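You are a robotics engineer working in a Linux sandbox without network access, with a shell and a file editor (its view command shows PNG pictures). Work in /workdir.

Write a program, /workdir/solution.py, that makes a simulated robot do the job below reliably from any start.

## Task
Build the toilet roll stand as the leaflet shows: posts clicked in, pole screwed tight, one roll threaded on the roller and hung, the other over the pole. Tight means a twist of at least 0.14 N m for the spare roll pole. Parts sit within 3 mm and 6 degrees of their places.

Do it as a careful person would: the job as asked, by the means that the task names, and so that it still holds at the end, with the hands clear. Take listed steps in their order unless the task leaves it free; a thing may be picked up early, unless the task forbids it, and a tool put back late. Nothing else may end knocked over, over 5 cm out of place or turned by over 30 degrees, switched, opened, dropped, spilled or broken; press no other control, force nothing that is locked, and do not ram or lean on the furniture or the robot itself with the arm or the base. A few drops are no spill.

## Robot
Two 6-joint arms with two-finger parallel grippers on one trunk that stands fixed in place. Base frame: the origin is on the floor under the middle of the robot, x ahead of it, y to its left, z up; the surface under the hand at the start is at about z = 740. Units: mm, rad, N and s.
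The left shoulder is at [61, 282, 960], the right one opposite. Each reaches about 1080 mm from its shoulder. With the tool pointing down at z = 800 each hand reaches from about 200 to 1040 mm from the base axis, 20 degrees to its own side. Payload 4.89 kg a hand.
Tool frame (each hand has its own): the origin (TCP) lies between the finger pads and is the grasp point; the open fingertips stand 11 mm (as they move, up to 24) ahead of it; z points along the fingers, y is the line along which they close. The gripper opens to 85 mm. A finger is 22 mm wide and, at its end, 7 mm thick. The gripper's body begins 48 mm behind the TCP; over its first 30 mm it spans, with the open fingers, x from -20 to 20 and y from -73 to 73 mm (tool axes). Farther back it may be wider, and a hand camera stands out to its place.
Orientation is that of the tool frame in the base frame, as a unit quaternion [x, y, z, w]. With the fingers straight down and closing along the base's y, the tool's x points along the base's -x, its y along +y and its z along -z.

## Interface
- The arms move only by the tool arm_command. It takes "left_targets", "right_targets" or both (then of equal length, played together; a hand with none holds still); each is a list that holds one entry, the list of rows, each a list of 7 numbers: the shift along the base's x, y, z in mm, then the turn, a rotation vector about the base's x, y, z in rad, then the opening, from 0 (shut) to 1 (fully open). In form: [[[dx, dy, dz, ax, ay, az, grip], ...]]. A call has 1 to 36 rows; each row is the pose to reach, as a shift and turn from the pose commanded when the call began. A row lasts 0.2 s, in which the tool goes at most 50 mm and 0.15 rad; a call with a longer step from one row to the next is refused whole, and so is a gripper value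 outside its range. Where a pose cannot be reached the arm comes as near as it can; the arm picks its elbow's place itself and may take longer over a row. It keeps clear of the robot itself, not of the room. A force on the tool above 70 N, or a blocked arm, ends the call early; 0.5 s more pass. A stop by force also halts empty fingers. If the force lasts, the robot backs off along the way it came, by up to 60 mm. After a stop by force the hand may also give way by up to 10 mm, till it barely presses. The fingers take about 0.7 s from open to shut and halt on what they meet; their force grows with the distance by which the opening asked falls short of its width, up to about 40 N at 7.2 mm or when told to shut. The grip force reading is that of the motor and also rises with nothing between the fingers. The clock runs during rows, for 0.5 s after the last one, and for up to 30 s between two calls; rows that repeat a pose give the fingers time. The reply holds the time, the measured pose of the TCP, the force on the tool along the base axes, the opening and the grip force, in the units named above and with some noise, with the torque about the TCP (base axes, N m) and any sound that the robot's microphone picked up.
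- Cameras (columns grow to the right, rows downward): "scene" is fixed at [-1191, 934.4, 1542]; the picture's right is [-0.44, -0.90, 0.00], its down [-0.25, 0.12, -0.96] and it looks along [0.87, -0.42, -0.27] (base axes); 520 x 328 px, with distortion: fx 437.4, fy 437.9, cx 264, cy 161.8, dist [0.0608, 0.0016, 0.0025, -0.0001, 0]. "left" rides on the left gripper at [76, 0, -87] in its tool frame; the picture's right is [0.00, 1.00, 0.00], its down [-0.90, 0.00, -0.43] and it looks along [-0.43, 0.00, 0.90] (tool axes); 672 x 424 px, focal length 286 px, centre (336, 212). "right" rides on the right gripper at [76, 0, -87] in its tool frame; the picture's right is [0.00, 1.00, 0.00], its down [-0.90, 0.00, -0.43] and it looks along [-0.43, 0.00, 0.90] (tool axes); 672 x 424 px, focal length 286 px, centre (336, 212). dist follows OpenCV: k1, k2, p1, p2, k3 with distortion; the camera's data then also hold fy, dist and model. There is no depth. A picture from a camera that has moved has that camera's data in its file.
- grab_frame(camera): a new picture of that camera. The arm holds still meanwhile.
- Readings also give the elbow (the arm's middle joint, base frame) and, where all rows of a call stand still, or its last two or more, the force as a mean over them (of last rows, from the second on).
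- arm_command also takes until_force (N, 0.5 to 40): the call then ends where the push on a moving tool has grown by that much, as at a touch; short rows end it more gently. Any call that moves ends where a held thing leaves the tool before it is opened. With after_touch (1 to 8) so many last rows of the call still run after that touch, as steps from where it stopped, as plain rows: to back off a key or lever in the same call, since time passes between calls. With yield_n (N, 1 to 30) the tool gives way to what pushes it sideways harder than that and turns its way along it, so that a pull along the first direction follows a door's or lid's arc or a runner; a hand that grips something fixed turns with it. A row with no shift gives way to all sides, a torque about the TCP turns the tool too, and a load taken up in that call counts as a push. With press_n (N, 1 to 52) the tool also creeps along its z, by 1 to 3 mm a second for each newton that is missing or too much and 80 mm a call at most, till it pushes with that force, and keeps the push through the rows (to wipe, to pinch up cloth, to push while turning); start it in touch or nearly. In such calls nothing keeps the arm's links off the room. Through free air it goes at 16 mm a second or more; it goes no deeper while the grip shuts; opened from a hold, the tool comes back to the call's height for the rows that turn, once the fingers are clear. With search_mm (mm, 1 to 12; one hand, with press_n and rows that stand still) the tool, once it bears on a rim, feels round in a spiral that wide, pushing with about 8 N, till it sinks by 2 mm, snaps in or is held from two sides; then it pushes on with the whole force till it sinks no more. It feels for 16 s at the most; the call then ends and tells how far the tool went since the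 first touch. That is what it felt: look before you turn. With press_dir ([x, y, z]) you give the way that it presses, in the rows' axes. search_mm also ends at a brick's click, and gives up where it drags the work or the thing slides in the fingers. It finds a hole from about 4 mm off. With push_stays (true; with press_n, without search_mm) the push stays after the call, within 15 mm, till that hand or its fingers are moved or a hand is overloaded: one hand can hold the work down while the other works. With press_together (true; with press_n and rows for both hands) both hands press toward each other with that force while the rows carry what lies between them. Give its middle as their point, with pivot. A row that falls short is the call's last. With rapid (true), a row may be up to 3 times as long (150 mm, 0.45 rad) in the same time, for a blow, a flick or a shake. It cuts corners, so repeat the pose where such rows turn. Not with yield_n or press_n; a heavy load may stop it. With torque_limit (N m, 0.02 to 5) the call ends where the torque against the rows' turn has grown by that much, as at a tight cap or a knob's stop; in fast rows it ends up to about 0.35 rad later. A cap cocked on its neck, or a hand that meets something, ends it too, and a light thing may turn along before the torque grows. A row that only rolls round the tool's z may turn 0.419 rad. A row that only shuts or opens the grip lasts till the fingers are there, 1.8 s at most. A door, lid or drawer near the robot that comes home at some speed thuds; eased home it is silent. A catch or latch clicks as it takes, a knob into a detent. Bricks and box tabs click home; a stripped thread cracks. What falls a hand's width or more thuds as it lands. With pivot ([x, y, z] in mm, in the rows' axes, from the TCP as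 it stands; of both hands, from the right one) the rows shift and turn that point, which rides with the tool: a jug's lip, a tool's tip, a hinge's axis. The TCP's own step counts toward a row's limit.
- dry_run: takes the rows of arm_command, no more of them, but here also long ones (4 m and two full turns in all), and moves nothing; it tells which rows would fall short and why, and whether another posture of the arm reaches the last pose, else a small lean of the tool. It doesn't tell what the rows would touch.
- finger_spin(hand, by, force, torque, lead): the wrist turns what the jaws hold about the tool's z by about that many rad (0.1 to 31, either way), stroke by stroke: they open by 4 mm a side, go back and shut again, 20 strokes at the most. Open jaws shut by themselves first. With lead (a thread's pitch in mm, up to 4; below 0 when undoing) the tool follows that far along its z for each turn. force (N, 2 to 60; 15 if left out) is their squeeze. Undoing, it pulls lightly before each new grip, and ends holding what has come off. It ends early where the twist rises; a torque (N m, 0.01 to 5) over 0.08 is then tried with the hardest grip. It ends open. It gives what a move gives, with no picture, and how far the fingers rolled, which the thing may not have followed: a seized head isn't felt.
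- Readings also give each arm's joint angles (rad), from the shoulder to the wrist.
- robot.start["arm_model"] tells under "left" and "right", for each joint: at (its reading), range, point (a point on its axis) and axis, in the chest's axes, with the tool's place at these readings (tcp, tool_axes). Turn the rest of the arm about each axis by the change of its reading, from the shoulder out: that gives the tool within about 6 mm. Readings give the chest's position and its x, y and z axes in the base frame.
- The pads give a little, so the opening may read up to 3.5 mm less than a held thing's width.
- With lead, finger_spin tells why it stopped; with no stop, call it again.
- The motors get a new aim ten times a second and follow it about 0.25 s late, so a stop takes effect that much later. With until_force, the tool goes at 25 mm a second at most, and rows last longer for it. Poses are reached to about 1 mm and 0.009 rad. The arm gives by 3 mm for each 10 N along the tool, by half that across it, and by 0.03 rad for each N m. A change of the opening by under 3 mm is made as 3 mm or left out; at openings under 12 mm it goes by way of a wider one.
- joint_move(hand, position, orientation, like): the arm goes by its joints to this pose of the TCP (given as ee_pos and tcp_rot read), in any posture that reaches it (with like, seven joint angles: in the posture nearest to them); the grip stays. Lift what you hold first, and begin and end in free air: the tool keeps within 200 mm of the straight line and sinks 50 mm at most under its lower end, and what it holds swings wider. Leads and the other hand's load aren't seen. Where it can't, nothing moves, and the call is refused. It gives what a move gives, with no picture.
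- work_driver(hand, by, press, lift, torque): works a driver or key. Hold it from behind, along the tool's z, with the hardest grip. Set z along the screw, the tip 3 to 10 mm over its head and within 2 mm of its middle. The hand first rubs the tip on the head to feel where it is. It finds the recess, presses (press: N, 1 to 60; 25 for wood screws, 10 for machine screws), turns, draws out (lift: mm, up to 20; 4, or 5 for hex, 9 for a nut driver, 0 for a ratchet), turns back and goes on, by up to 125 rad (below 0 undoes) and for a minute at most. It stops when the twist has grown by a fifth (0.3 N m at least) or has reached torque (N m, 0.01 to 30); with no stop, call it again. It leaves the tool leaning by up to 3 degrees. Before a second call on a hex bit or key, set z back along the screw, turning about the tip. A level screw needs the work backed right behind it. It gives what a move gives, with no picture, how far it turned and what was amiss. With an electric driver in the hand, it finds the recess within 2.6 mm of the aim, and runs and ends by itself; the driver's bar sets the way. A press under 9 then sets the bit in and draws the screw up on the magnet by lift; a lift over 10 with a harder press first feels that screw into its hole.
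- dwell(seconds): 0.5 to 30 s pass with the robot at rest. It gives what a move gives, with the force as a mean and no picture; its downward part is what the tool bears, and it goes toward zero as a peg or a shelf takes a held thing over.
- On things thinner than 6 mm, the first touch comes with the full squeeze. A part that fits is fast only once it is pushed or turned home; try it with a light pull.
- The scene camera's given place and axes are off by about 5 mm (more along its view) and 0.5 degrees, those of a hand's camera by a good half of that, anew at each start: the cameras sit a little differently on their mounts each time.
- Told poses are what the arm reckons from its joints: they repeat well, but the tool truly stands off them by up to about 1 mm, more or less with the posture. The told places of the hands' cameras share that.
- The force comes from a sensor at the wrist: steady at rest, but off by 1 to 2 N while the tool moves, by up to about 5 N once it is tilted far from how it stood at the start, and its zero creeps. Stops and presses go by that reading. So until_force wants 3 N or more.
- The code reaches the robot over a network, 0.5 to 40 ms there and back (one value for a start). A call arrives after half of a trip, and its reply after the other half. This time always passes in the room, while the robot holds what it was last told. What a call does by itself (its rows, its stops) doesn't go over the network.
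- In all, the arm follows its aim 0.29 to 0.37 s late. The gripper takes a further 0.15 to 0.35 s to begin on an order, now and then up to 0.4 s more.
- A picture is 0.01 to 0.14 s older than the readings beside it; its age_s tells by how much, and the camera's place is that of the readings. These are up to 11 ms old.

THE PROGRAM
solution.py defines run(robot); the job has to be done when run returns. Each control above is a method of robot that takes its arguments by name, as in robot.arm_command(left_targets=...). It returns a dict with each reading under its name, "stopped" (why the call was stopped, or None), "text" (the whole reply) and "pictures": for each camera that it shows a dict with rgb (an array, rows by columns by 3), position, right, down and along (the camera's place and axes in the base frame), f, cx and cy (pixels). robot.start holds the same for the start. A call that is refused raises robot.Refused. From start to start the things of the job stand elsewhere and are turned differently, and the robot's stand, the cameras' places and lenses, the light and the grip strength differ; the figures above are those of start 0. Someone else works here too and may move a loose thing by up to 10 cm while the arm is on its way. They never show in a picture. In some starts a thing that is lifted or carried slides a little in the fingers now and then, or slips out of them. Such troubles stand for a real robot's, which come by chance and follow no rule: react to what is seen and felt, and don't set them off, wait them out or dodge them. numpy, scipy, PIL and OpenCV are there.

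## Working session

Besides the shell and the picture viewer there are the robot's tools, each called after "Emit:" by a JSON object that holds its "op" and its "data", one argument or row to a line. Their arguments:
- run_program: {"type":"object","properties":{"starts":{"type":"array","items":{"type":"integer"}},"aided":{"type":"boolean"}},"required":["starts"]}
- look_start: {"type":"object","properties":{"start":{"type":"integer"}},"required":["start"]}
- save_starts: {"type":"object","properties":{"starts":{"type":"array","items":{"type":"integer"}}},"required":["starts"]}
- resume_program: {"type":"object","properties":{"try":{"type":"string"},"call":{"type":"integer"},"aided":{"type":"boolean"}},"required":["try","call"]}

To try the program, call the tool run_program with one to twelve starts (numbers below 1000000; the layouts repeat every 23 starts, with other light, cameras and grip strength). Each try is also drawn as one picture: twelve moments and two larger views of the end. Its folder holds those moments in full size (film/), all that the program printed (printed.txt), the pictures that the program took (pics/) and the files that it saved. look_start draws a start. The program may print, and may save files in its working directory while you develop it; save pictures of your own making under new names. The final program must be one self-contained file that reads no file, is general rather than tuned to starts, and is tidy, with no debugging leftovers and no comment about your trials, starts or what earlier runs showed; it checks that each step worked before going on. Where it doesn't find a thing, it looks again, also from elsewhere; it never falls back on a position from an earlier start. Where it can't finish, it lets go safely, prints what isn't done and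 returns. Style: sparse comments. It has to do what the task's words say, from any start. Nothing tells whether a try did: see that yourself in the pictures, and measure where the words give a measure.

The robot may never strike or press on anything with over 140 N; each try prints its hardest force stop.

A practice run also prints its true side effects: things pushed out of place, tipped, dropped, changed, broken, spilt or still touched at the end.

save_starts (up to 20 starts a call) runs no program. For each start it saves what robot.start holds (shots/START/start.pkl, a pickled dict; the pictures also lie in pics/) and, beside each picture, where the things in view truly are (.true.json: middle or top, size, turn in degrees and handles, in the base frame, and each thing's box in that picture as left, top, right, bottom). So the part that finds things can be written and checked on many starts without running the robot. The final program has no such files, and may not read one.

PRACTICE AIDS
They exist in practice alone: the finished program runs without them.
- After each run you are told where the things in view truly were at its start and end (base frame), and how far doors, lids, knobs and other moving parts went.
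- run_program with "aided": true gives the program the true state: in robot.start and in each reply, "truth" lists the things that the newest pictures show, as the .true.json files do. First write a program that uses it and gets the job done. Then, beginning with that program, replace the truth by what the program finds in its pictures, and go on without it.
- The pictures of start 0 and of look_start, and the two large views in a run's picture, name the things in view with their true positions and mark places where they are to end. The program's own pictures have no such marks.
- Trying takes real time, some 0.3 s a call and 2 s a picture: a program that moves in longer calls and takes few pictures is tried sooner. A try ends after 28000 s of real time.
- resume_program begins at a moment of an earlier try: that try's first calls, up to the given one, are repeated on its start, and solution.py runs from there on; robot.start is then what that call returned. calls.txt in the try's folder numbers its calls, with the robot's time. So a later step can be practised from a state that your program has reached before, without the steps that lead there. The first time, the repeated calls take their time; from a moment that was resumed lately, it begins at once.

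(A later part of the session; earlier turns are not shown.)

```bash
cd /workdir && cat src/b_arms.py src/d_job.py
```

```text
# ---------------------------------------------------------------- driving the arms

class Arms:
    def __init__(self, robot):
        self.robot, self.reading = robot, robot.start
        self.asked = {hand: 85.0 for hand in SIDE}
        self.heard = ''

    def tool(self, hand):
        return pose(self.reading[hand + '_ee_pos'], Rotation.from_quat(self.reading[hand + '_tcp_rot']).as_matrix())

    def width(self, hand):
        return float(np.clip(self.reading[hand + '_grip_width'], 0, 85))

    def force(self, hand):
        return np.array(self.reading[hand + '_contact_force'], float)

    def call(self, name, **arguments):
        try:
            self.reading = getattr(self.robot, name)(**arguments)
        except self.robot.Refused as refusal:
            raise Setback(f'a move was refused ({refusal})')
        self.heard += ' '.join(row for row in self.reading['text'].split('\n') if row.startswith('heard'))
        return self.reading['stopped']

    def play(self, hand, poses, **options):
        """Goes through the poses; returns why it stopped early, if it did."""
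        while len(poses):
            now = self.tool(hand)
            turns = rotvec(poses[:35, :3, :3] @ now[:3, :3].T)
            count = int(np.argmax(np.r_[np.linalg.norm(turns, axis=1) > 2.3, True]))
            rows = np.c_[poses[:count, :3, 3] - now[:3, 3], turns[:count], np.full(count, self.asked[hand] / 85)]
            poses = poses[count:]
            stopped = self.call('arm_command', **{hand + '_targets': [rows.tolist()]}, **options)
            if stopped:
                return stopped
        return None

    def move(self, hand, goal, step=30.0, winding=0, **options):
        return self.play(hand, line(self.tool(hand), goal, step, 0.11, winding), **options)

    def shift(self, hand, way, step=30.0, **options):
        return self.move(hand, shifted(self.tool(hand), way), step, **options)

    def stay(self, hand, rows=1, **options):
        return self.play(hand, np.tile(self.tool(hand), (rows, 1, 1)), **options)

    def fingers(self, hand, opening):
        opening = min(opening, 85.0)
        if opening != self.asked[hand]:
            self.asked[hand] = opening
            self.stay(hand)
        return self.width(hand)


# ---------------------------------------------------------------- the job

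Hold = namedtuple('Hold', 'hand width parts')  # parts: each held thing with its pose in the tool frame


def parked(hand):
    return pose([400, 520 * SIDE[hand], 1080], frame(-Z, -X))


class Handler:
    """Moves hands and parts among the things on the table."""

    def __init__(self, robot):
        self.arms = Arms(robot)
        self.things = []
        self.hold = None
        self.table = None

    def all(self, kind):
        return [thing for thing in self.things if thing.kind == kind]

    def loose(self, kind):
        return [thing for thing in self.all(kind) if not thing.fitted]

    def others(self, *parts):
        parts += tuple(self.hold.parts) if self.hold else ()
        return [thing for thing in self.things if thing not in parts]

    def load(self, hand):
        if self.hold and self.hold.hand == hand:
            return np.vstack([to_world(T, part.skin) for part, T in self.hold.parts.items()])
        return None

    def track(self):
        """Follows the held parts and notices when they are gone."""
        if self.hold:
            hand, width, parts = self.hold
            for part, T in parts.items():
                part.T = self.arms.tool(hand) @ T
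            if self.arms.width(hand) < width - 5:
                self.hold = None
                raise Setback(f'the {next(iter(parts)).kind} slipped out of the fingers')

    def move(self, hand, goal, step=30.0, **options):
        stopped = self.arms.move(hand, goal, step, **options)
        self.track()
        if stopped and not options.get('until_force'):
            raise Setback(f'the {hand} arm was stopped: {stopped}')
        return stopped

    def shift(self, hand, way, step=30.0, **options):
        return self.move(hand, shifted(self.arms.tool(hand), way), step, **options)

    def go(self, hand, goal, opening=None):
        """Travels to the goal on a free path, with the other arm out of the way."""
        other = 'left' if hand == 'right' else 'right'
        if gap(goal, parked(hand))[0] > 1 and gap(self.arms.tool(other), parked(other))[0] > 30:
            self.go(other, parked(other))
        load = self.load(hand)
        width = max(self.arms.width(hand), opening or 0)
        legs = route(hand, self.arms.tool(hand), goal, width, self.others(), load)
        if legs is None:
            raise Setback(f'no free path for the {hand} arm')
        for stop, winding in legs:
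            self.move(hand, stop, 42.0 if load is None else 24.0, winding=winding)
        if opening is not None:
            self.arms.fingers(hand, opening)
        if gap(self.arms.tool(hand), goal)[0] > 2.5:
            self.move(hand, goal)

    def viewpoint(self, point, distance, hands=SIDE, seen=(), slant=0.0, spin=None):
        """A hand and a tool pose to see the point from, about `slant` off the vertical and with the wrist at `spin`."""
        turns = np.array([leaning(0 * Z, Z, way, tilt * DEG, 85, ahead)[:3, :3]
                          for tilt in (0, 15, 30, 45) for way in around(16) for ahead in (False, True)])
        rays = turns @ unit(np.array([-0.25, 0, 0.97]))
        poses = np.array([pose(point - distance * ray - R @ CAMERA_AT, R) for R, ray in zip(turns, rays)])
        ranked = []
        for hand in hands:
            now = self.arms.tool(hand)
            slack, spins, _ = posture(hand, poses)
            costs = strain(slack) / 4 + abs(np.arccos(-rays[:, 2]) - slant)
            costs += abs(spins) / 8 if spin is None else abs(spins - spin)
            costs += np.linalg.norm(poses[:, :3, 3] - now[:3, 3], axis=1) / 2000
            ranked += [(cost, hand, i) for i, cost in enumerate(costs) if np.isfinite(cost)]
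        for margin in (25, 2):
            for _, hand, i in sorted(ranked):
                sight = point - np.linspace(20, distance, 16)[:, None] * rays[i]
                if (distance_to(sight, [thing for thing in self.others(*seen) if thing.kind != 'base']).min() > margin
                        and clearance(hand, poses[i:i + 1], 85, self.others(), self.load(hand))[0] > 20):
                    return hand, poses[i]
        raise Setback('no place to look from')

    def pick(self, part, plan):
        """Takes the part and lifts it; False if a last look shows that the plan no longer fits."""
        hand, grip, planned = plan.hand, plan.grip, part.T
        self.go(hand, backed(grip_pose(part.T, grip), STAND_OFF), grip.opening)
        self.confirm(part, hand)
        tool = grip_pose(part.T, grip)
        distance, angle = gap(planned, part.T)
        if distance > 8 or angle > 0.15 or clearance(hand, tool[None], grip.opening, self.others(part), floor=0)[0] < 1:
            return False
        self.move(hand, backed(tool, 45))
        self.move(hand, tool, 4.0, until_force=5)
        if gap(self.arms.tool(hand), tool)[0] < 2.5:
            width = self.arms.fingers(hand, 0)
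            if abs(width - grip.width) < 4:
                self.hold = Hold(hand, width, {part: np.linalg.inv(grip.G)})
                self.shift(hand, LIFT * Z, 8.0)
                return True
        self.let_go(hand, grip.opening)
        raise Setback(f'the fingers missed the {part.kind}')

    def let_go(self, hand, opening=None):
        self.track()
        opening = opening or self.hold.width + 14
        self.hold = None
        self.arms.fingers(hand, opening)
        self.move(hand, backed(self.arms.tool(hand), RETREAT), 12.0)

    def tool_for(self, part, T):
        return T @ np.linalg.inv(self.hold.parts[part])

    def lower(self, part, goal, free=10.0, force=4.0, beyond=4.0):
        """Lowers the held part to the goal or till it touches; returns how far above the goal it is."""
        hand, tool = self.hold.hand, self.tool_for(part, goal)
        self.move(hand, shifted(tool, free * Z), 8.0)
        self.move(hand, shifted(tool, -beyond * Z), 1.5, until_force=force)
        return part.at[2] - goal[2, 3]

    def put_down(self, part, goal):
        self.go(self.hold.hand, shifted(self.tool_for(part, goal), LIFT * Z))
        self.lower(part, goal, LIFT - 5, beyond=12.0)
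        self.let_go(self.hold.hand)
        part.T = goal

    def free_places(self, part, lying):
        """Resting poses on the bare table, the handiest first."""
        (x0, x1), (y0, y1) = self.table
        reach = np.linalg.norm(part.skin[:, :2], axis=1).max() if not lying else part.size
        edge = reach + (60 if lying and part.kind == 'roll' else 20)
        grid = np.array([(x, y, TABLE + 8) for x in np.arange(x0 + edge, x1 - edge, 30)
                         for y in np.arange(y0 + edge, y1 - edge, 30)])
        room = distance_to(grid, self.others(part), 200) - reach
        radius = np.min([np.linalg.norm((grid - shoulder(hand))[:, :2], axis=1) for hand in SIDE], axis=0)
        costs = np.linalg.norm(grid - part.at, axis=1) / 4 + abs(radius - 730) / 2 - np.minimum(room, 70) * 2
        taken = []
        for spot in grid[np.argsort(costs)][room[np.argsort(costs)] > 12]:
            if all(np.linalg.norm(spot - other) > 55 for other in taken):
                taken.append(spot)
                yaws = np.arange(12) * np.pi / 6 if lying else [0.0]
                yield [resting(part.kind, spot[:2], yaw, lying) for yaw in yaws]

    def moving_grips(self, part):
        if part.kind == 'rosette':
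            return rosette_grips()
        if part.kind == 'roll':
            return roll_grips()
        return rod_grips(part) if abs(part.axis[2]) < 0.7 else pole_grips(part)

    def plan_staging(self, part, rate, lying=None):
        """A move of the part to a free place for which `rate` has a plan."""
        lying = abs(part.axis[2]) < 0.7 if lying is None else lying
        grips, others = self.moving_grips(part), self.others(part)
        for places in itertools.islice(self.free_places(part, lying), 20):
            plans = [(rate(Thing(part.kind, T)), T) for T in places]
            best = None
            for onward, T in sorted((pair for pair in plans if pair[0]), key=lambda pair: pair[0].cost)[:4]:
                plan = plan_move(part, grips, alike(part.kind, T), LIFT, others)
                if plan and (not best or plan.cost + onward.cost < best.cost):
                    best = plan._replace(cost=plan.cost + onward.cost)
            if best:
                return best
        return None

    def stage(self, part, rate, lying=None):
        """Sets the part down where `rate` has a plan for it, or else clears a neighbour out of the way."""
        plan = self.plan_staging(part, rate, lying)
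        if not plan:
            near = [thing for thing in self.others(part) if thing.kind in COUNTS and thing.kind != 'base'
                    and not thing.fitted and np.linalg.norm(thing.at - part.at) < 260]
            for neighbour in sorted(near, key=lambda thing: np.linalg.norm(thing.at - part.at)):
                plan = self.plan_staging(neighbour, lambda moved: np.linalg.norm(moved.at - part.at) > 280 and ANY)
                if plan:
                    part = neighbour
                    self.inspect(part)
                    break
            else:
                raise Setback(f'no way to take the {part.kind}')
        if self.pick(part, plan):
            self.put_down(part, plan.goal)

    def fetch(self, parts, planner):
        """Takes one of the parts in a grip for which the planner has a goal; returns the part and its plan."""
        def rate(part, original):
            return planner(part, self.others(original))

        def ease(part):
            plan = rate(part, part)
            return plan.cost if plan else 100 + part.at[0]

        part = min(parts, key=ease)
        for _ in range(6):
            self.inspect(part)
            plan = rate(part, part)
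            if not plan:
                self.stage(part, lambda moved: rate(moved, part))
            elif self.pick(part, plan):
                return part, plan
        raise Setback(f'could not take the {part.kind}')


ANY = Plan(None, None, None, 0.0)
COUNTS = {'base': 1, 'roll': 2, 'pole': 1, 'roller': 1, 'post': 2, 'rosette': 2}
CAMERA_AT = np.array([76.0, 0.0, -87.0])
SPARE_RELEASE = POLE_HEIGHT + 3 + 14 - ROLL_HALF
BALL_GRIP = 147.0
SHALLOW = ((0, 14), (22, 14))


def seat(base, kind, x=0.0):
    """Where a part belongs on the base."""
    middle = sum(SOCKETS) / 2
    return base @ {'rosette': pose([x, 0, 0]), 'post': pose([x, 0, POST_SEAT]), 'pole': pose([STUD, 0, 0]),
                   'roller': pose([middle, 0, ROLLER_SEAT], frame(X, Z)),
                   'hung': pose([middle, 0, ROLLER_SEAT + BARREL - CORE], frame(X, Z)),
                   'spare': pose([STUD, 0, ROLL_HALF])}[kind]


def within_reach(base):
    """Whether the arms can do every step with the base at this pose."""
    standing = Thing('pole', pose())
    steps = [('rosette', rosette_grips()[::6], seat(base, 'rosette', x), 35) for x in SOCKETS]
    steps += [('post', post_grips(), seat(base, 'post', x), 35) for x in SOCKETS]
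    steps += [('pole', pole_grips(standing)[:1], seat(base, 'pole'), 30),
              ('roller', roller_grips(), seat(base, 'roller'), 45),
              ('roll', roll_grips(SHALLOW)[::5], shifted(seat(base, 'pole'), SPARE_RELEASE * Z), 95)]
    for kind, grips, goal, rise in steps:
        places = (alike(kind, goal)[:, None] @ np.array([grip.G for grip in grips])).reshape(-1, 4, 4)
        places = places[(abs(places[:, 2, 1]) < 0.12) & (places[:, 2, 2] < -0.3)]
        if not any((np.minimum(posture(hand, places)[0], posture(hand, shifted(places, rise * Z))[0]) > 0.12).any()
                   for hand in SIDE):
            return False
    return True


class Job(Handler):
    @property
    def base(self):
        return self.all('base')[0]

    def hover(self, part, plan, rise, place):
        """Brings the held part over its place, looks at both, and returns the goal that the look gives."""
        relative = np.linalg.inv(place()) @ plan.goal
        self.go(plan.hand, shifted(self.tool_for(part, plan.goal), rise * Z))
        self.check_hover(part)
        return place() @ relative

    def bring_base_near(self):
        base = self.base
        for _ in range(5):
            if within_reach(base.T):
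                return
            ways = [sign * base.T[:3, k] for k in (0, 1) for sign in (1, -1)]
            pulls = [(distance + 8, way) for distance in range(5, 160, 5) for way in ways if way[0] < 0.3]
            distance, way = next(((d, w) for d, w in pulls if within_reach(shifted(base.T, (d - 8) * w))), (0, X))
            if not distance:
                break
            swept = [Thing('base', shifted(base.T, d * way)) for d in spaced(0, distance, 30)]

            def room(thing):
                return distance_to(to_world(thing.T, thing.skin), swept).min()

            blocking = [thing for thing in self.others(base) if thing.kind in COUNTS and room(thing) < 4]
            if blocking:
                self.inspect(blocking[0])
                self.stage(blocking[0], lambda moved: room(moved) > 30 and ANY)
            else:
                self.drag_base(way, distance)
        raise Setback('the base is out of reach')

    def drag_base(self, way, distance):
        base, options = self.base, []
        for x, tilt, k, sense, ahead in itertools.product(SOCKETS, (0, 20, 35), (0, 1), (1, -1), (False, True)):
            toward, width = sense * base.T[:3, k], (20, 16)[k]
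            corner = to_world(base.T, np.array([[x, 0, 3.0]]))[0] - lead(tilt * DEG, 12) * toward
            tool = leaning(corner, Z, toward, tilt * DEG, width, ahead)
            poses = np.array([tool, backed(tool, STAND_OFF), shifted(tool, distance * way)])
            for hand in SIDE:
                cost = strain(posture(hand, poses)[0].min()) + tilt * DEG + 2 * abs(toward @ way) + (x < -50) * 3
                if np.isfinite(cost) and clearance(hand, poses, 40, self.others(base)).min() > 5:
                    options.append((cost, hand, width, np.linalg.inv(base.T) @ tool))
        if not options:
            raise Setback('no way to take hold of the base')
        _, hand, width, G = min(options, key=lambda option: option[0])
        self.go(hand, backed(base.T @ G, STAND_OFF), 40)
        self.confirm(base, hand)
        self.move(hand, backed(base.T @ G, 30))
        self.move(hand, base.T @ G, 4.0, until_force=5)
        if abs(self.arms.fingers(hand, 0) - width) < 4:
            self.arms.shift(hand, distance * way, 5.0, until_force=35)
            base.T = shifted(base.T, (self.arms.tool(hand) - base.T @ G)[:3, 3] * [1, 1, 0])
        self.let_go(hand, 40)
        self.inspect(base)

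    def fit_rosette(self, x):
        def place():
            return seat(self.base.T, 'rosette', x)

        part, plan = self.fetch(self.loose('rosette'), lambda part, others: plan_move(
            part, rosette_grips(), alike('rosette', place()), 35, others))
        for _ in range(3):
            goal = self.hover(part, plan, 35, place)
            if self.lower(part, goal, SOCKET_TOP + 5) < 3.5:
                self.let_go(plan.hand)
                part.T, part.fitted = goal, True
                return
            self.shift(plan.hand, 12 * Z, 6.0)
        raise Setback('the rosette does not go over its socket')

    def set_post(self, x):
        def place():
            return seat(self.base.T, 'post', x)

        part, plan = self.fetch(self.loose('post'), lambda part, others: plan_move(
            part, post_grips(), alike('post', place()), 35, others))
        self.arms.heard = ''
        for _ in range(3):
            goal = self.hover(part, plan, 35, place)
            if self.lower(part, goal, 22, force=8) < 5:
                self.let_go(plan.hand, 38)
                part.T, part.fitted = goal, True
                return
            self.shift(plan.hand, 12 * Z, 6.0)
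        raise Setback('the post does not enter its socket')

    def click_post(self, x):
        """Presses on both prongs with the fingertips till the snap is heard."""
        if 'snap' in self.arms.heard:
            return
        top, options = shifted(seat(self.base.T, 'post', x), 51 * Z), []
        for tilt, sense, ahead in itertools.product(np.array([0, 15, 30, 42]) * DEG, (1, -1), (False, True)):
            way = sense * top[:3, 0]
            tool = leaning(top[:3, 3] - (0 if tilt else 11) * way, Z, way, tilt, 13, ahead)
            poses = np.array([shifted(tool, d * Z) for d in (5, 25)])
            for hand in SIDE:
                cost = strain(posture(hand, poses)[0].min()) + 2 * tilt + 0.3 * ahead
                if np.isfinite(cost) and clearance(hand, poses, 13, self.things).min() > 3:
                    options.append((cost, hand, tool))
        if not options:
            raise Setback('no way to press on the post')
        _, hand, tool = min(options, key=lambda option: option[0])
        self.go(hand, shifted(tool, 25 * Z), 13)
        self.move(hand, shifted(tool, -5 * Z), 2.0, until_force=5)
        self.note(f'touch {self.arms.tool(hand)[:3, 3] - tool[:3, 3]}')
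        for force in (20, 30, 40, 52):
            self.arms.stay(hand, 8, press_n=force, press_dir=[0, 0, -1])
            self.note(f'press {force} {self.arms.tool(hand)[:3, 3] - tool[:3, 3]} {self.arms.force(hand)} {self.arms.heard}')
            if 'snap' in self.arms.heard:
                break
        self.shift(hand, 45 * Z, 8.0)
        self.move(hand, shifted(tool, 25 * Z))
        if 'snap' not in self.arms.heard:
            raise Setback('the post did not click')

    def set_pole(self):
        def place():
            return seat(self.base.T, 'pole')

        part, plan = self.fetch(self.loose('pole'), lambda part, others: plan_move(
            part, pole_grips(part), alike('pole', place()), 30, others))
        goal = self.hover(part, plan, 30, place)
        self.note(f'pole at {self.lower(part, goal, STUD_TOP + 5)}')
        hand = plan.hand
        if self.arms.tool(hand)[2, 2] > -0.99:
            self.arms.fingers(hand, self.hold.width + 6)
            self.let_go(hand, 44)
        self.hold = None
        part.T, part.fitted = shifted(goal, 6 * Z), True

    def screw_pole(self):
        pole = self.all('pole')[0]
        hand = min(SIDE, key=lambda hand: np.linalg.norm(pole.at - self.arms.tool(hand)[:3, 3]))
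        if self.arms.asked[hand]:
            hand = min(SIDE, key=lambda hand: np.linalg.norm(pole.at - shoulder(hand)))
            tool = pose(pole.at + BALL_GRIP * Z, frame(-Z, shoulder(hand) - pole.at))
            self.go(hand, backed(tool, 40), 60)
            self.move(hand, tool, 4.0, until_force=5)
        for _ in range(6):
            self.arms.call('finger_spin', hand=hand, by=12.5, force=30, torque=0.25, lead=1.25)
            self.note(self.arms.reading['text'][-100:].replace('\n', '|'))
            if 'rose to the torque' in self.arms.reading['text']:
                break
        self.arms.asked[hand] = 0
        self.let_go(hand, 50)
        pole.T = seat(self.base.T, 'pole')

    def threading(self, hand, grip, roll, others):
        """The tool poses before and after the roller has gone through the lying roll, and their cost; or None."""
        options = []
        for sense in (1, -1):
            end = pose(roll.at + 3 * Z, frame(sense * roll.axis, Z)) @ grip.G
            inward = unit((roll.at - end[:3, 3]) * [1, 1, 0])
            end = shifted(end, -8 * inward)
            poses = np.array([shifted(end, -d * inward) for d in (0, 45, 90, 135)] + [shifted(end, 35 * Z)])
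            load = to_world(np.linalg.inv(grip.G), SKINS['roller'])
            cost = strain(posture(hand, poses)[0].min())
            if np.isfinite(cost) and clearance(hand, poses, grip.width, others, load).min() > 8:
                options.append((cost, poses[3], end))
        return min(options, key=lambda option: option[0], default=None)

    def hang_roll(self):
        def place():
            return seat(self.base.T, 'roller')

        roller = self.all('roller')[0]
        goals = alike('roller', shifted(place(), 20 * Z))
        hangers = [(hand, grip) for hand in SIDE for grip in roller_grips()[:1]
                   if (posture(hand, shifted(goals[[0, 24]] @ grip.G, 25 * Z))[0] > 0.05).any()]

        def threadable(roll, original):
            ways = [self.threading(hand, grip, roll, self.others(original, roller)) for hand, grip in hangers]
            return min((ANY._replace(cost=way[0]) for way in ways if way), key=lambda plan: plan.cost, default=None)

        roll = min(self.loose('roll'), key=lambda roll: (abs(roll.axis[2]) > 0.7, roll.at[0]))
        for _ in range(5):
            self.inspect(roll)
            if abs(roll.axis[2]) < 0.7 and threadable(roll, roll):
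                break
            self.stage(roll, lambda moved: threadable(moved, roll), lying=True)
        else:
            raise Setback('could not lay a roll on its side')
        _, plan = self.fetch([roller], lambda part, others: plan_move(
            part, roller_grips(), goals, 25, others,
            extra=lambda hand, grip: self.threading(hand, grip, roll, self.others(roll, roller))))
        hand = plan.hand
        _, before, end = self.threading(hand, plan.grip, roll, self.others(roll))
        self.go(hand, before)
        self.confirm(roll, hand)
        _, before, end = self.threading(hand, plan.grip, roll, self.others(roll))
        self.move(hand, before)
        self.move(hand, end, 5.0, until_force=5)
        self.hold.parts[roll] = np.linalg.inv(shifted(self.arms.tool(hand), 6 * Z)) @ roll.T
        self.shift(hand, 35 * Z, 5.0)
        goal = self.hover(roller, plan, 25, place)
        self.note(f'roller at {self.lower(roller, goal, 6, force=3, beyond=0)}')
        self.let_go(hand, 36)
        roller.T, roller.fitted, roll.fitted = place(), True, True
        roll.T = shifted(seat(self.base.T, 'hung'), self.base.T[:3, 0] * ((roll.at - goal[:3, 3]) @ self.base.T[:3, 0]))

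    def fit_spare(self):
        def place():
            return shifted(seat(self.base.T, 'pole'), SPARE_RELEASE * Z)

        pole = self.all('pole')[0]
        roll, plan = self.fetch(self.loose('roll'), lambda part, others: plan_move(
            part, roll_grips(SHALLOW), alike('roll', place()), 95, [thing for thing in others if thing is not pole]))
        goal = self.hover(roll, plan, 95, place)
        self.move(plan.hand, self.tool_for(roll, goal), 4.0, until_force=4)
        self.let_go(plan.hand)
        roll.T, roll.fitted = seat(self.base.T, 'spare'), True

    def centre(self, kind):
        roll = min(self.all('roll'), key=lambda roll: np.linalg.norm(roll.at - seat(self.base.T, kind)[:3, 3]))
        for _ in range(4):
            self.inspect(roll)
            miss = (seat(self.base.T, kind)[:3, 3] - roll.at) * [1, 1, 0]
            if kind == 'hung':
                miss = roll.axis * (miss @ roll.axis)
            self.note(f'{kind} miss {miss}')
            if np.linalg.norm(miss) < 1.6:
                return
            self.nudge(roll, miss)
        raise Setback(f'the {kind} roll is not in the middle')

    def nudge(self, roll, miss):
        """Pushes the roll by `miss` with the side of the shut fingers."""
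        way, hung = unit(miss), abs(roll.axis[2]) < 0.7
        target, points = Thing('roll', shifted(roll.T, miss)), hand_balls(0)[0]
        options = []
        for tilt, sense, ahead in itertools.product((0, 12, 24, 34), (1, -1), (False, True)):
            height = BASE_TOP + (111 if hung else 62 - 1.2 * tilt if sense > 0 else 62 + tilt)
            tool = leaning([*(target.at - 100 * way)[:2], height], Z, sense * way, tilt * DEG, 0, ahead)
            fingers = to_world(tool, np.vstack([spaced(points[i], points[i] - 40 * Z, 1.0) for i in (0, 20)]))
            for _ in range(12):
                advance = target.distance(fingers).min()
                tool, fingers = shifted(tool, advance * way), fingers + advance * way
            start = shifted(tool, -(np.linalg.norm(miss) + 7) * way)
            poses = np.array([tool, start, backed(start, 45)])
            for hand in SIDE:
                cost = strain(posture(hand, poses)[0].min()) + tilt * DEG * (1 if sense > 0 else 3)
                if (np.isfinite(cost) and clearance(hand, poses, 0, self.others(roll)).min() > 3
                        and clearance(hand, poses[1:], 0, [roll]).min() > 3):
                    options.append((cost, hand, poses))
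        if not options:
            raise Setback('no way to push the roll')
        _, hand, (tool, start, above) = min(options, key=lambda option: option[0])
        self.go(hand, above, 0)
        self.move(hand, start, 4.0, until_force=5)
        self.move(hand, tool, 1.0, until_force=6)
        roll.T = target.T
        self.move(hand, start, 5.0)
        self.move(hand, above, 12.0)

    def recover(self):
        if self.hold:
            part = next(iter(self.hold.parts))
            raise RuntimeError('holding')

    def build(self):
        self.survey()
        far_first = sorted(SOCKETS, key=lambda x: -seat(self.base.T, 'post', x)[0, 3])
        steps = [(self.bring_base_near,)] + [(self.fit_rosette, x) for x in far_first]
        steps += [(step, x) for x in far_first for step in (self.set_post, self.click_post)]
        steps += [(self.set_pole,), (self.screw_pole,), (self.hang_roll,), (self.centre, 'hung'),
                  (self.fit_spare,), (self.centre, 'spare')]
        for step, *arguments in steps:
            for attempt in range(4):
                try:
                    step(*arguments)
                    break
                except Setback as why:
                    self.note(f'SETBACK {why}')
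                    if attempt == 3:
                        raise
                    self.recover()
        for hand in SIDE:
            self.go(hand, parked(hand))
```

```bash
cd /workdir && cat src/dev_truth.py tools/show.py tools/dry.py
```

```text
import pickle
np.set_printoptions(precision=1, suppress=True, linewidth=150)
KIND={'stand base':'base','post rosette':'rosette','cradle post':'post','spare roll pole':'pole','stand roller':'roller','fresh toilet roll':'roll'}
MID={'base':-1*Z,'rosette':8*Z,'pole':77*Z}
def middle(part): return to_world(part.T, MID.get(part.kind,0*Z)[None])[0]
def truth_pose(t, like=None):
    kind=KIND[t['name']]; c=np.array(t['centre'],float); yaw=t['yaw']*DEG
    if kind=='base': return pose([c[0],c[1],BASE_TOP],turn(yaw*Z))
    if kind=='pole' and t['tilt']<45: return pose(c-77*Z)
    if kind=='rosette': return pose(c-8*Z)
    if kind=='roll':
        if abs(t['tilt']-90)>45: return pose(c)
        a=heading(yaw+np.pi/2)
        if like is not None and a@like[:3,2]<0: a=-a
        return pose(c,frame(a,Z))
    T=resting(kind,c[:2],yaw,True)
    if c[2]>752: T[2,3]=c[2]
    if kind=='pole': T=shifted(T,-77*T[:3,2])
    return T
class Dev(Job):
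    count=0
    def note(s,t): print(f"{s.arms.reading['time_s']:6.1f}",t)
    def shot(s,hand,tag,part=None):
        s.arms.stay(hand)
        r=s.arms.robot.grab_frame(camera=hand); p=r['pictures'][hand]; s.truth=r.get('truth') or []
        s.count+=1
        pickle.dump(dict(p,tag=tag,hand=hand,truth=s.truth,tool=s.arms.tool(hand),width=s.arms.width(hand),things=[(t.kind,t.T,t.fitted) for t in s.things],
            part=s.things.index(part) if part else None,held=[s.things.index(t) for t in s.hold.parts] if s.hold else []),open(f'{s.count:03d}_{tag}_{part.kind if part else ""}.pkl','wb'))
    def true(s,part,truth=None):
        c=[t for t in (truth or s.truth) if KIND.get(t['name'])==part.kind]
        rivals=[p for p in s.all(part.kind) if p is not part]
        c=[t for t in c if not any(np.linalg.norm(middle(p)-t['centre'])<min(20,np.linalg.norm(middle(part)-t['centre'])) for p in rivals)]
        return min(c,key=lambda t:np.linalg.norm(middle(part)-t['centre']),default=None)
    def update(s,part):
        t=s.true(part)
        if t is None: s.note(f'{part.kind} not in view'); return
        d=t['centre']-middle(part)
        if np.linalg.norm(d)>2: s.note(f'{part.kind} is off by {d}: {t["centre"]} {t["yaw"]} {t["tilt"]}')
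        part.T=truth_pose(t,part.T) if not (part.kind=='roll' and abs(part.axis[2])>0.7 and abs(t['tilt']-90)>45) else pose(t['centre'],part.T[:3,:3])
        if part.kind in('rosette','pole') : pass
    def survey(s):
        found={}
        for hand,ys in (('left',(380,60)),('right',(-540,-220))):
            other='left' if hand=='right' else 'right'
            s.go(other,parked(other))
            for x,z,tilt,y in ((640,1060,5,ys[0]),(830,1040,20,ys[0]),(830,1040,20,ys[1]),(640,1060,5,ys[1])):
                s.go(hand,pose([x,y,z],turn(-tilt*DEG*Y)@frame(-Z,-X))); s.shot(hand,'survey')
                for t in s.truth:
                    if t['name'] in KIND and not any(k[0]==t['name'] and np.linalg.norm(np.subtract(k[1],t['centre']))<15 for k in found): found[t['name'],tuple(t['centre'])]=t
        s.things=[Thing(KIND[t['name']],truth_pose(t)) for t in found.values()]
        print([(t.kind,t.at) for t in s.things])
        p=s.all('pole')[0].at; cy=p[1]-260; dx=p[0]-880
        s.things+=[Thing('rack',pose([p[0],p[1]+60,TABLE],turn(np.pi/2*Z))),Thing('rest',pose([655+dx,cy-280,TABLE],turn(np.pi/2*Z))),Thing('leaflet',pose([1070+dx,cy,TABLE]))]
        s.table=((570+dx,1200+dx),(cy-650,cy+650))
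        for hand in ('right','left'):
            for spin,slant,dist in ((0,0.6,260),(1.7,0.2,300),(-1.7,0.2,300)):
                point=s.base.at+70*unit((shoulder(hand)-s.base.at)*[1,1,0])
                s.go(*s.viewpoint(point,dist,[hand],slant=slant,spin=spin)); s.shot(hand,'calib',s.base)
    def inspect(s,part):
        hand,T=s.viewpoint(middle(part),200+min(part.size,100),seen=(part,),slant=0.5 if part.kind=='pole' else 0)
        s.go(hand,T,85); s.shot(hand,'inspect',part); s.update(part)
    def confirm(s,part,hand):
        s.shot(hand,'confirm',part); old=part.T; s.update(part)
        if part.kind in('rosette','pole') and part.axis[2]>0.7: part.T=pose(part.at,old[:3,:3])
    def check_hover(s,part):
        s.shot(s.hold.hand,'hover',part); s.update(s.base); t=s.true(part)
        d=t['centre']-middle(part); s.note(f'hover {part.kind} off {d} yaw {t["yaw"]} tilt {t["tilt"]}')
        s.hold.parts[part]=np.linalg.inv(s.arms.tool(s.hold.hand))@shifted(part.T,d)
    def track(s):
        if s.arms.reading['stopped'] and 'as much as was asked' not in s.arms.reading['stopped']: s.note('STOP '+s.arms.reading['stopped'])
        if 'reach' in s.arms.reading['text'] or 'heard' in s.arms.reading['text']: s.note([l for l in s.arms.reading['text'].split('\n') if 'reach' in l or 'heard' in l])
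        super().track()
        if s.hold and s.arms.reading.get('truth'):
            for part in s.hold.parts:
                t=s.true(part,s.arms.reading['truth'])
                if t:
                    d=to_local(s.arms.tool(s.hold.hand),np.array([t['centre'],middle(part)])); d=d[0]-d[1]
                    if np.linalg.norm(d)>2: s.note(f'   in hand {part.kind} slid {d} yaw {t["yaw"]} tilt {t["tilt"]} w {s.arms.width(s.hold.hand)}')
    def pick(s,part,plan):
        t=grip_pose(part.T,plan.grip); p=plan.goal@plan.grip.G
        s.note(f"PICK {part.kind} {part.at} {plan.hand} tilt {np.degrees(np.arccos(min(1,-t[2,2]))):.0f}/{np.degrees(np.arccos(min(1,-p[2,2]))):.0f} tw {plan.grip.twist/DEG:.0f} -> {plan.goal[:3,3]}")
        r=super().pick(part,plan)
        if r: s.note(f'   width {s.hold.width} for {plan.grip.width:.1f}'); s.shot(plan.hand,'held',part)
        return r
    def lower(s,part,*a,**k):
        r=super().lower(part,*a,**k); s.note(f'   lowered {part.kind} {r:.1f}'); return r
    def let_go(s,hand,opening=None):
        parts=list(s.hold.parts) if s.hold else []
        super().let_go(hand,opening); s.shot(hand,'released',parts[0] if parts else None)
        for part in parts:
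            t=s.true(part); s.note(f'   released {part.kind} {t and (t["centre"],t["yaw"],t["tilt"])} model {middle(part)}')

def run(robot):
    job=Dev(robot)
    try: job.build(); print('DONE',job.arms.reading['time_s'])
    except (Setback,RuntimeError) as e:
        print('FAILED',e); job.shot('left','fail'); job.shot('right','fail')
import sys, pickle, cv2, numpy as np
# show.py out scale cols flip files...
out, sc, cols, flip = sys.argv[1], float(sys.argv[2]), int(sys.argv[3]), int(sys.argv[4])
ims=[]
for f in sys.argv[5:]:
    crop=None
    if ':' in f:
        f,c=f.split(':'); crop=list(map(int,c.split(',')))
    im = pickle.load(open(f,'rb'))['rgb'][:,:,::-1].copy() if f.endswith('pkl') else cv2.imread(f)
    if crop: im=im[crop[1]:crop[3],crop[0]:crop[2]]
    if flip: im=im[::-1,::-1].copy()
    im=cv2.resize(im,None,fx=sc,fy=sc,interpolation=cv2.INTER_CUBIC)
    cv2.putText(im,f.split('/')[-1][:-4],(4,14),0,0.45,(0,255,255),1)
    ims.append(im)
h=max(i.shape[0] for i in ims); w=max(i.shape[1] for i in ims)
ims=[cv2.copyMakeBorder(i,0,h-i.shape[0],0,w-i.shape[1],cv2.BORDER_CONSTANT) for i in ims]
while len(ims)%cols: ims.append(np.zeros_like(ims[0]))
cv2.imwrite(out,np.vstack([np.hstack(ims[i:i+cols]) for i in range(0,len(ims),cols)]))
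"""Planner test without the simulator."""
import sys, json, time, pickle, numpy as np
src=''.join(open('/workdir/src/'+f).read() for f in ('a_geom.py','b_arms.py','d_job.py'))
exec(compile(src,'sol','exec'))
np.set_printoptions(precision=1,suppress=True,linewidth=150)
KIND={'stand base':'base','post rosette':'rosette','cradle post':'post','spare roll pole':'pole','stand roller':'roller','fresh toilet roll':'roll'}
def layout(k):
    th={}
    for c in ['scene','left','right']:
        for t in json.load(open(f'/workdir/shots/{k}/pics/000_{c}.true.json'))['things']: th[(t['name'],tuple(t['centre']))]=t
    return list(th.values())
def from_truth(t):
    kind=KIND[t['name']]; c=t['centre']; yaw=t['yaw']*DEG
    if kind=='base': return Thing(kind,pose([c[0],c[1],BASE_TOP],turn(yaw*Z)))
    if kind=='pole': return Thing(kind,pose([c[0],c[1],c[2]-77]))
    T=resting(kind,c[:2],yaw,kind in('post','roller'))
    if kind=='roller' and c[2]>752: T[2,3]=c[2]
    return Thing(kind,T)
def fixtures(things):
    p=[t for t in things if t.kind=='pole'][0].at; cy=p[1]-260; dx=p[0]-880
    return [Thing('rack',pose([p[0],p[1]+60,TABLE],turn(np.pi/2*Z))),Thing('rest',pose([655+dx,cy-280,TABLE],turn(np.pi/2*Z))),Thing('leaflet',pose([1070+dx,cy,TABLE]))],((570+dx,1200+dx),(cy-650,cy+650))
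class Fake:
    class Refused(Exception): pass
    def __init__(s,k):
        s.start=pickle.load(open(f'/workdir/shots/{k}/start.pkl','rb')); s.r={k:v for k,v in s.start.items() if k!='pictures'}; s.calls=0; s.rows=0; s.want=0
    def arm_command(s,**kw):
        h='left' if 'left_targets' in kw else 'right'; rows=np.array(kw[h+'_targets'][0]); s.calls+=1; s.rows+=len(rows)
        assert 1<=len(rows)<=36
        d=np.diff(np.vstack([np.zeros(7),rows]),axis=0); assert np.linalg.norm(d[:,:3],axis=1).max()<=50 and np.linalg.norm(d[:,3:6],axis=1).max()<=0.15, d
        r=dict(s.r); r[h+'_ee_pos']=np.array(r[h+'_ee_pos'])+rows[-1,:3]
        r[h+'_tcp_rot']=(Rotation.from_rotvec(rows[-1,3:6])*Rotation.from_quat(r[h+'_tcp_rot'])).as_quat()
        r[h+'_grip_width']=max(rows[-1,6]*85,s.want if rows[-1,6]==0 else 0); r['text']='heard: snap' if 'press_n' in kw else ''; s.r=r; return r
    def finger_spin(s,**kw): return dict(s.r,text='rose to the torque')
class Dry(Job):
    def note(s,t):
        if 'SETBACK' in t: s.log.append(t)
    def survey(s):
        s.things=[from_truth(t) for t in s.lay]; f,s.table=fixtures(s.things); s.things+=f
    def inspect(s,part):
        if part.kind in('post','roller','roll','pole') and abs(part.axis[2])<0.7: part.T=pose(part.at,frame(part.axis,Z))
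        hand,T=s.viewpoint(part.at,230+part.size,seen=(part,)); s.go(hand,T,85)
    def confirm(s,part,hand): pass
    def check_hover(s,part): pass
    def pick(s,part,plan):
        s.arms.robot.want=plan.grip.width; t=grip_pose(part.T,plan.grip); p=plan.goal@plan.grip.G
        s.log.append(f"{part.kind}:{plan.hand[0]}{np.degrees(np.arccos(min(1,-t[2,2]))):.0f}/{np.degrees(np.arccos(min(1,-p[2,2]))):.0f}"+(f"tw{plan.grip.twist/DEG:.0f}" if plan.grip.twist else '')+f"({plan.cost:.1f})")
        return super().pick(part,plan)
    def put_down(s,part,goal): s.log[-1]+='>'+str(goal[:2,3].round()); super().put_down(part,goal)
    def drag_base(s,way,d):
        s.log.append(f'DRAG {d} {way}'); s.arms.robot.want=18; super().drag_base(way,d)
    def click_post(s,x): s.arms.robot.want=0; super().click_post(x)
    def nudge(s,roll,miss): s.arms.robot.want=0; super().nudge(roll,miss)
    def centre(s,kind):
        roll = min(s.all('roll'), key=lambda roll: np.linalg.norm(roll.at - seat(s.base.T, kind)[:3, 3]))
        if kind=='spare':
            bad=0
            for w in around(6):
                roll.T=shifted(seat(s.base.T,'spare'),6*w)
                try: super().centre(kind)
                except Setback as e: bad+=1
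            if bad: s.log.append(f'NUDGEFAIL{bad}')
        else: super().centre(kind)
if __name__=='__main__':
  for k in (list(map(int,sys.argv[1:])) or range(23)):
    t0=time.time(); r=Fake(k); j=Dry(r); j.lay=layout(k); j.log=[]
    try: j.build(); res='ok'
    except Setback as e: res='FAIL '+str(e)
    print(k,res,f'{time.time()-t0:.0f}s calls {r.calls} rows {r.rows}',' '.join(j.log),flush=True)
```

```bash
cd /workdir && for s in 10 3; do echo == $s; cat runs/014_start$s/printed.txt | cut -c1-220; done; ls runs/014_start9
```

```text
== 10
[('base', array([740., -40., 760.])), ('rosette', array([759., 465., 740.])), ('rosette', array([712., 205., 740.])), ('roller', array([ 957. , -264. ,  751.5])), ('roll', array([ 719., -489.,  791.])), ('roll', array([ 
  72.9 PICK rosette [759. 465. 740.] left tilt 0/0 tw 0 -> [739.3 -41.9 760. ]
  86.4 SETBACK the fingers missed the rosette
  90.8 rosette is off by [-38.  53.   0.]: [721.0, 518.0, 748.0] 35.0 0
  90.8 PICK rosette [721. 518. 740.] left tilt 0/0 tw 0 -> [739.3 -41.9 760. ]
 102.1    width 53.5 for 54.0
 104.3 STOP stopped in row 4 (left hand): the held thing left the tool; the commanded pose is now the measured one
 104.3 SETBACK the rosette slipped out of the fingers
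 108.7 rosette is off by [ -2.3  73.2 -36.5]: [722.0, 503.0, 748.0] 44.0 0
 108.7 PICK rosette [722. 503. 740.] left tilt 0/0 tw 0 -> [739.3 -41.9 760. ]
 119.8    width 52.5 for 54.0
 123.5 STOP stopped in row 12 (left hand): the held thing left the tool; the commanded pose is now the measured one
 123.5 SETBACK the rosette slipped out of the fingers
 128.6 rosette is off by [ 47.1 -40.4 -61.2]: [778.0, 191.0, 748.0] 16.0 180
 128.6 PICK rosette [778. 191. 740.] left tilt 0/0 tw 0 -> [739.3 -41.9 760. ]
 140.3    width 52.1 for 54.0
 146.4 hover rosette off [-0.4 -0.6 -0.3] yaw 85.0 tilt 180
 151.8    lowered rosette -0.2
 155.4    released rosette None model [739.4 -41.9 767.8]
 161.8 rosette not in view
 161.8 PICK rosette [712. 205. 740.] left tilt 0/0 tw 0 -> [ 692.8 -169.7  760. ]
 166.8 rosette not in view
 174.1    width 53.5 for 54.0
 185.9 base not in view
Traceback (most recent call last):
  File "solution.py", line 1129, in run
    try: job.build(); print('DONE',job.arms.reading['time_s'])
         ~~~~~~~~~^^
  File "solution.py", line 1024, in build
    step(*arguments)
    ~~~~^^^^^^^^^^^^
  File "solution.py", line 817, in fit_rosette
    goal = self.hover(part, plan, 35, place)
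  File "solution.py", line 760, in hover
    self.check_hover(part)
    ~~~~~~~~~~~~~~~~^^^^^^
  File "solution.py", line 1101, in check_hover
    d=t['centre']-middle(part); s.note(f'hover {part.kind} off {d} yaw {t["yaw"]} tilt {t["tilt"]}')
      ~^^^^^^^^^^
TypeError: 'NoneType' object is not subscriptable
== 3
[('base', array([806.,  28., 760.])), ('rosette', array([831., 464., 740.])), ('rosette', array([980., 256., 740.])), ('roller', array([ 707., -281.,  756.])), ('roll', array([ 865., -251.,  791.])), ('roll', array([ 957
  74.6 PICK rosette [831. 464. 740.] left tilt 38/38 tw 0 -> [913.2 -58.8 760. ]
  87.5    width 53.3 for 54.0
  99.2 hover rosette off [-0.5 -0.  -0.4] yaw 177.0 tilt 0
 104.8    lowered rosette 0.1
 108.6    released rosette ([913.0, -59.0, 768.0], 177.0, 0) model [913.1 -59.1 768.1]
 120.0 PICK rosette [980. 256. 740.] left tilt 38/38 tw 0 -> [807.6  26.7 760. ]
 140.9    width 52.5 for 54.0
 152.1 hover rosette off [0.1 0.  0.6] yaw 18.0 tilt 0
 157.4    lowered rosette 0.4
 161.2    released rosette ([808.0, 27.0, 768.0], 18.0, 0) model [807.8  26.5 768.4]
 170.1 PICK post [791.  283.  751.3] left tilt 51/45 tw 0 -> [913.2 -58.8 813. ]
 185.5    width 15.9 for 16.0
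 192.5 hover post off [-0.  -0.   0.8] yaw 141.0 tilt 1
 198.0    lowered post 1.2
 201.8    released post ([913.0, -60.0, 814.0], 140.0, 0) model [912.9 -59.5 814.2]
 209.4 touch [0.4 0.4 0.6]
 211.7 press 20 [ 0.3 -0.5 -0.1] [-2.5 -0.4 20.4] 
 213.9 press 30 [-0.   0.1 -1.1] [-5.5  1.1 29.8] heard: snap
 222.3 PICK post [626.  315.  751.3] left tilt 44/52 tw 0 -> [807.6  26.7 813. ]
 238.7    width 15.9 for 16.0
 250.3 hover post off [ 0.4 -0.3  0.1] yaw 141.0 tilt 0
 255.7    lowered post 1.1
 259.6    released post ([808.0, 27.0, 814.0], 141.0, 0) model [807.6  26.7 814.1]
 268.3 touch [ 0.1 -0.1  0.4]
 270.5 press 20 [ 0.1 -0.3  0.1] [-2.1  0.2 21. ] 
 272.8 press 30 [ 0.5 -0.6  0. ] [-3.   0.  29.6] 
 275.1 press 40 [ 0.1 -0.7 -0.8] [-6.2  2.3 40.1] heard: snap
 282.5 PICK pole [880. 260. 760.] left tilt 0/0 tw 0 -> [728.3  90.9 760. ]
 293.1    width 26.3 for 27.0
 302.3 hover pole off [ 0.9 -0.2 -0. ] yaw 111.0 tilt 0
 306.2    lowered pole 5.0
 306.2 pole at 5.000154034041543
 359.1 1]|chest axes: [[1.0, 0.0, 0.0], [0.0, 1.0, 0.0], [0.0, 0.0, 1.0]]|fingers rolled: 12.497|strokes: 5
 415.0 1]|chest axes: [[1.0, 0.0, 0.0], [0.0, 1.0, 0.0], [0.0, 0.0, 1.0]]|fingers rolled: 12.497|strokes: 5
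 437.6  1.0]]|fingers rolled: 0.017|strokes: 2|stopped: the twist at the wrist rose to the torque asked for
 437.6 STOP the twist at the wrist rose to the torque asked for
 449.4 PICK roll [ 865. -251.  791.] right tilt 36/54 tw 0 -> [ 764.3 -485.7  794. ]
 466.8    width 36.3 for 37.5
 478.7    in hand roll slid [-0.4 -2.  -0.1] yaw -30.0 tilt 90 w 36.3
 478.7    lowered roll 1.3
 478.7    in hand roll slid [-0.4 -2.  -0.1] yaw -30.0 tilt 90 w 36.3
 482.7    released roll ([760.0, -483.0, 794.0], -30.0, 90) model [ 764.1 -485.3  795.3]
 489.6 roll is off by [-4.3  2.7  0. ]: [760.0, -483.0, 794.0] -30.0 90
 492.4 PICK roller [ 707. -281.  756.] right tilt 12/12 tw 0 -> [860.4 -16.1 870. ]
 508.2    width 22.6 for 23.0
 540.3    in hand roller slid [ 0.6  0.2 -3.2] yaw 141.0 tilt 168 w 22.9
 540.3    in hand roll slid [ -9.7   1.2 -13.9] yaw 47.0 tilt 109 w 22.9
 541.2 hover roller off [ 0.1 -0.1  3. ] yaw 141.0 tilt 168
 542.5    in hand roller slid [  0.1  -0.1 -10.3] yaw 141.0 tilt 158 w 22.6
 542.5    in hand roll slid [-19.9   0.8 -32.4] yaw 46.0 tilt 122 w 22.6
 543.2    in hand roller slid [  0.6  -0.1 -11.1] yaw 141.0 tilt 157 w 22.6
 543.2    in hand roll slid [-20.2   1.3 -33. ] yaw 46.0 tilt 123 w 22.6
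 543.2    lowered roller 7.3
 543.2 roller at 7.315291698221017
 543.2    in hand roller slid [  0.6  -0.1 -11.1] yaw 141.0 tilt 157 w 22.6
 543.2    in hand roll slid [-20.2   1.3 -33. ] yaw 46.0 tilt 123 w 22.6
 547.1    released roller ([855.0, -14.0, 882.0], 140.0, 154) model [859.3 -14.7 877.3]
 547.1    released roll ([851.0, -11.0, 879.0], 50.0, 125) model [867.1 -19.9 864.5]
 553.0 roll is off by [-15.3   9.8  38. ]: [851.0, -11.0, 879.0] 50.0 125
 553.0 hung miss [ 8.  -6.7 -0. ]
 583.4 roll is off by [ 5.  -2.3 -1. ]: [864.0, -20.0, 878.0] 51.0 144
 583.4 hung miss [0. 0. 0.]
 594.7 PICK roll [ 957. -444.  791.] right tilt 22/22 tw 0 -> [728.3  90.9 880. ]
 608.8    width 34.4 for 35.6
 620.2 hover roll off [ 1.   0.7 -0.9] yaw -91.0 tilt 0
 629.7    released roll ([730.0, 95.0, 811.0], -87.0, 0) model [728.3  90.3 879.7]
 634.4 roll is off by [1.7 4.1 0. ]: [730.0, 95.0, 811.0] -87.0 0
 634.4 spare miss [-1.7 -4.1  0. ]
 660.0 spare miss [0.3 0.9 0. ]
DONE 664.0
001_survey_.pkl
002_survey_.pkl
003_survey_.pkl
004_survey_.pkl
005_survey_.pkl
006_survey_.pkl
007_survey_.pkl
008_survey_.pkl
009_calib_base.pkl
010_calib_base.pkl
011_calib_base.pkl
012_calib_base.pkl
013_calib_base.pkl
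014_calib_base.pkl
015_inspect_rosette.pkl
016_confirm_rosette.pkl
017_held_rosette.pkl
018_hover_rosette.pkl
019_released_rosette.pkl
020_inspect_rosette.pkl
021_confirm_rosette.pkl
022_inspect_rosette.pkl
023_confirm_rosette.pkl
024_held_rosette.pkl
025_hover_rosette.pkl
026_released_rosette.pkl
027_inspect_post.pkl
028_confirm_post.pkl
029_held_post.pkl
030_hover_post.pkl
031_released_post.pkl
032_inspect_post.pkl
033_confirm_post.pkl
034_held_post.pkl
035_hover_post.pkl
036_released_post.pkl
037_inspect_pole.pkl
038_confirm_pole.pkl
039_held_pole.pkl
040_hover_pole.pkl
041_released_pole.pkl
042_released_.pkl
043_inspect_roll.pkl
044_confirm_roll.pkl
045_held_roll.pkl
046_released_roll.pkl
047_inspect_roll.pkl
048_inspect_roller.pkl
049_confirm_roller.pkl
050_held_roller.pkl
051_confirm_roll.pkl
052_hover_roller.pkl
053_released_roller.pkl
054_inspect_roll.pkl
055_inspect_roll.pkl
056_inspect_roll.pkl
057_confirm_roll.pkl
058_held_roll.pkl
059_hover_roll.pkl
060_released_roll.pkl
061_inspect_roll.pkl
062_inspect_roll.pkl
063_inspect_roll.pkl
calls.txt
film
film.png
pics
printed.txt
solution.py
```

```bash
cd /workdir && python tools/show.py v/a.png 1 2 1 runs/014_start9/00[1-8]*.pkl
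```

```text
(no output)
```

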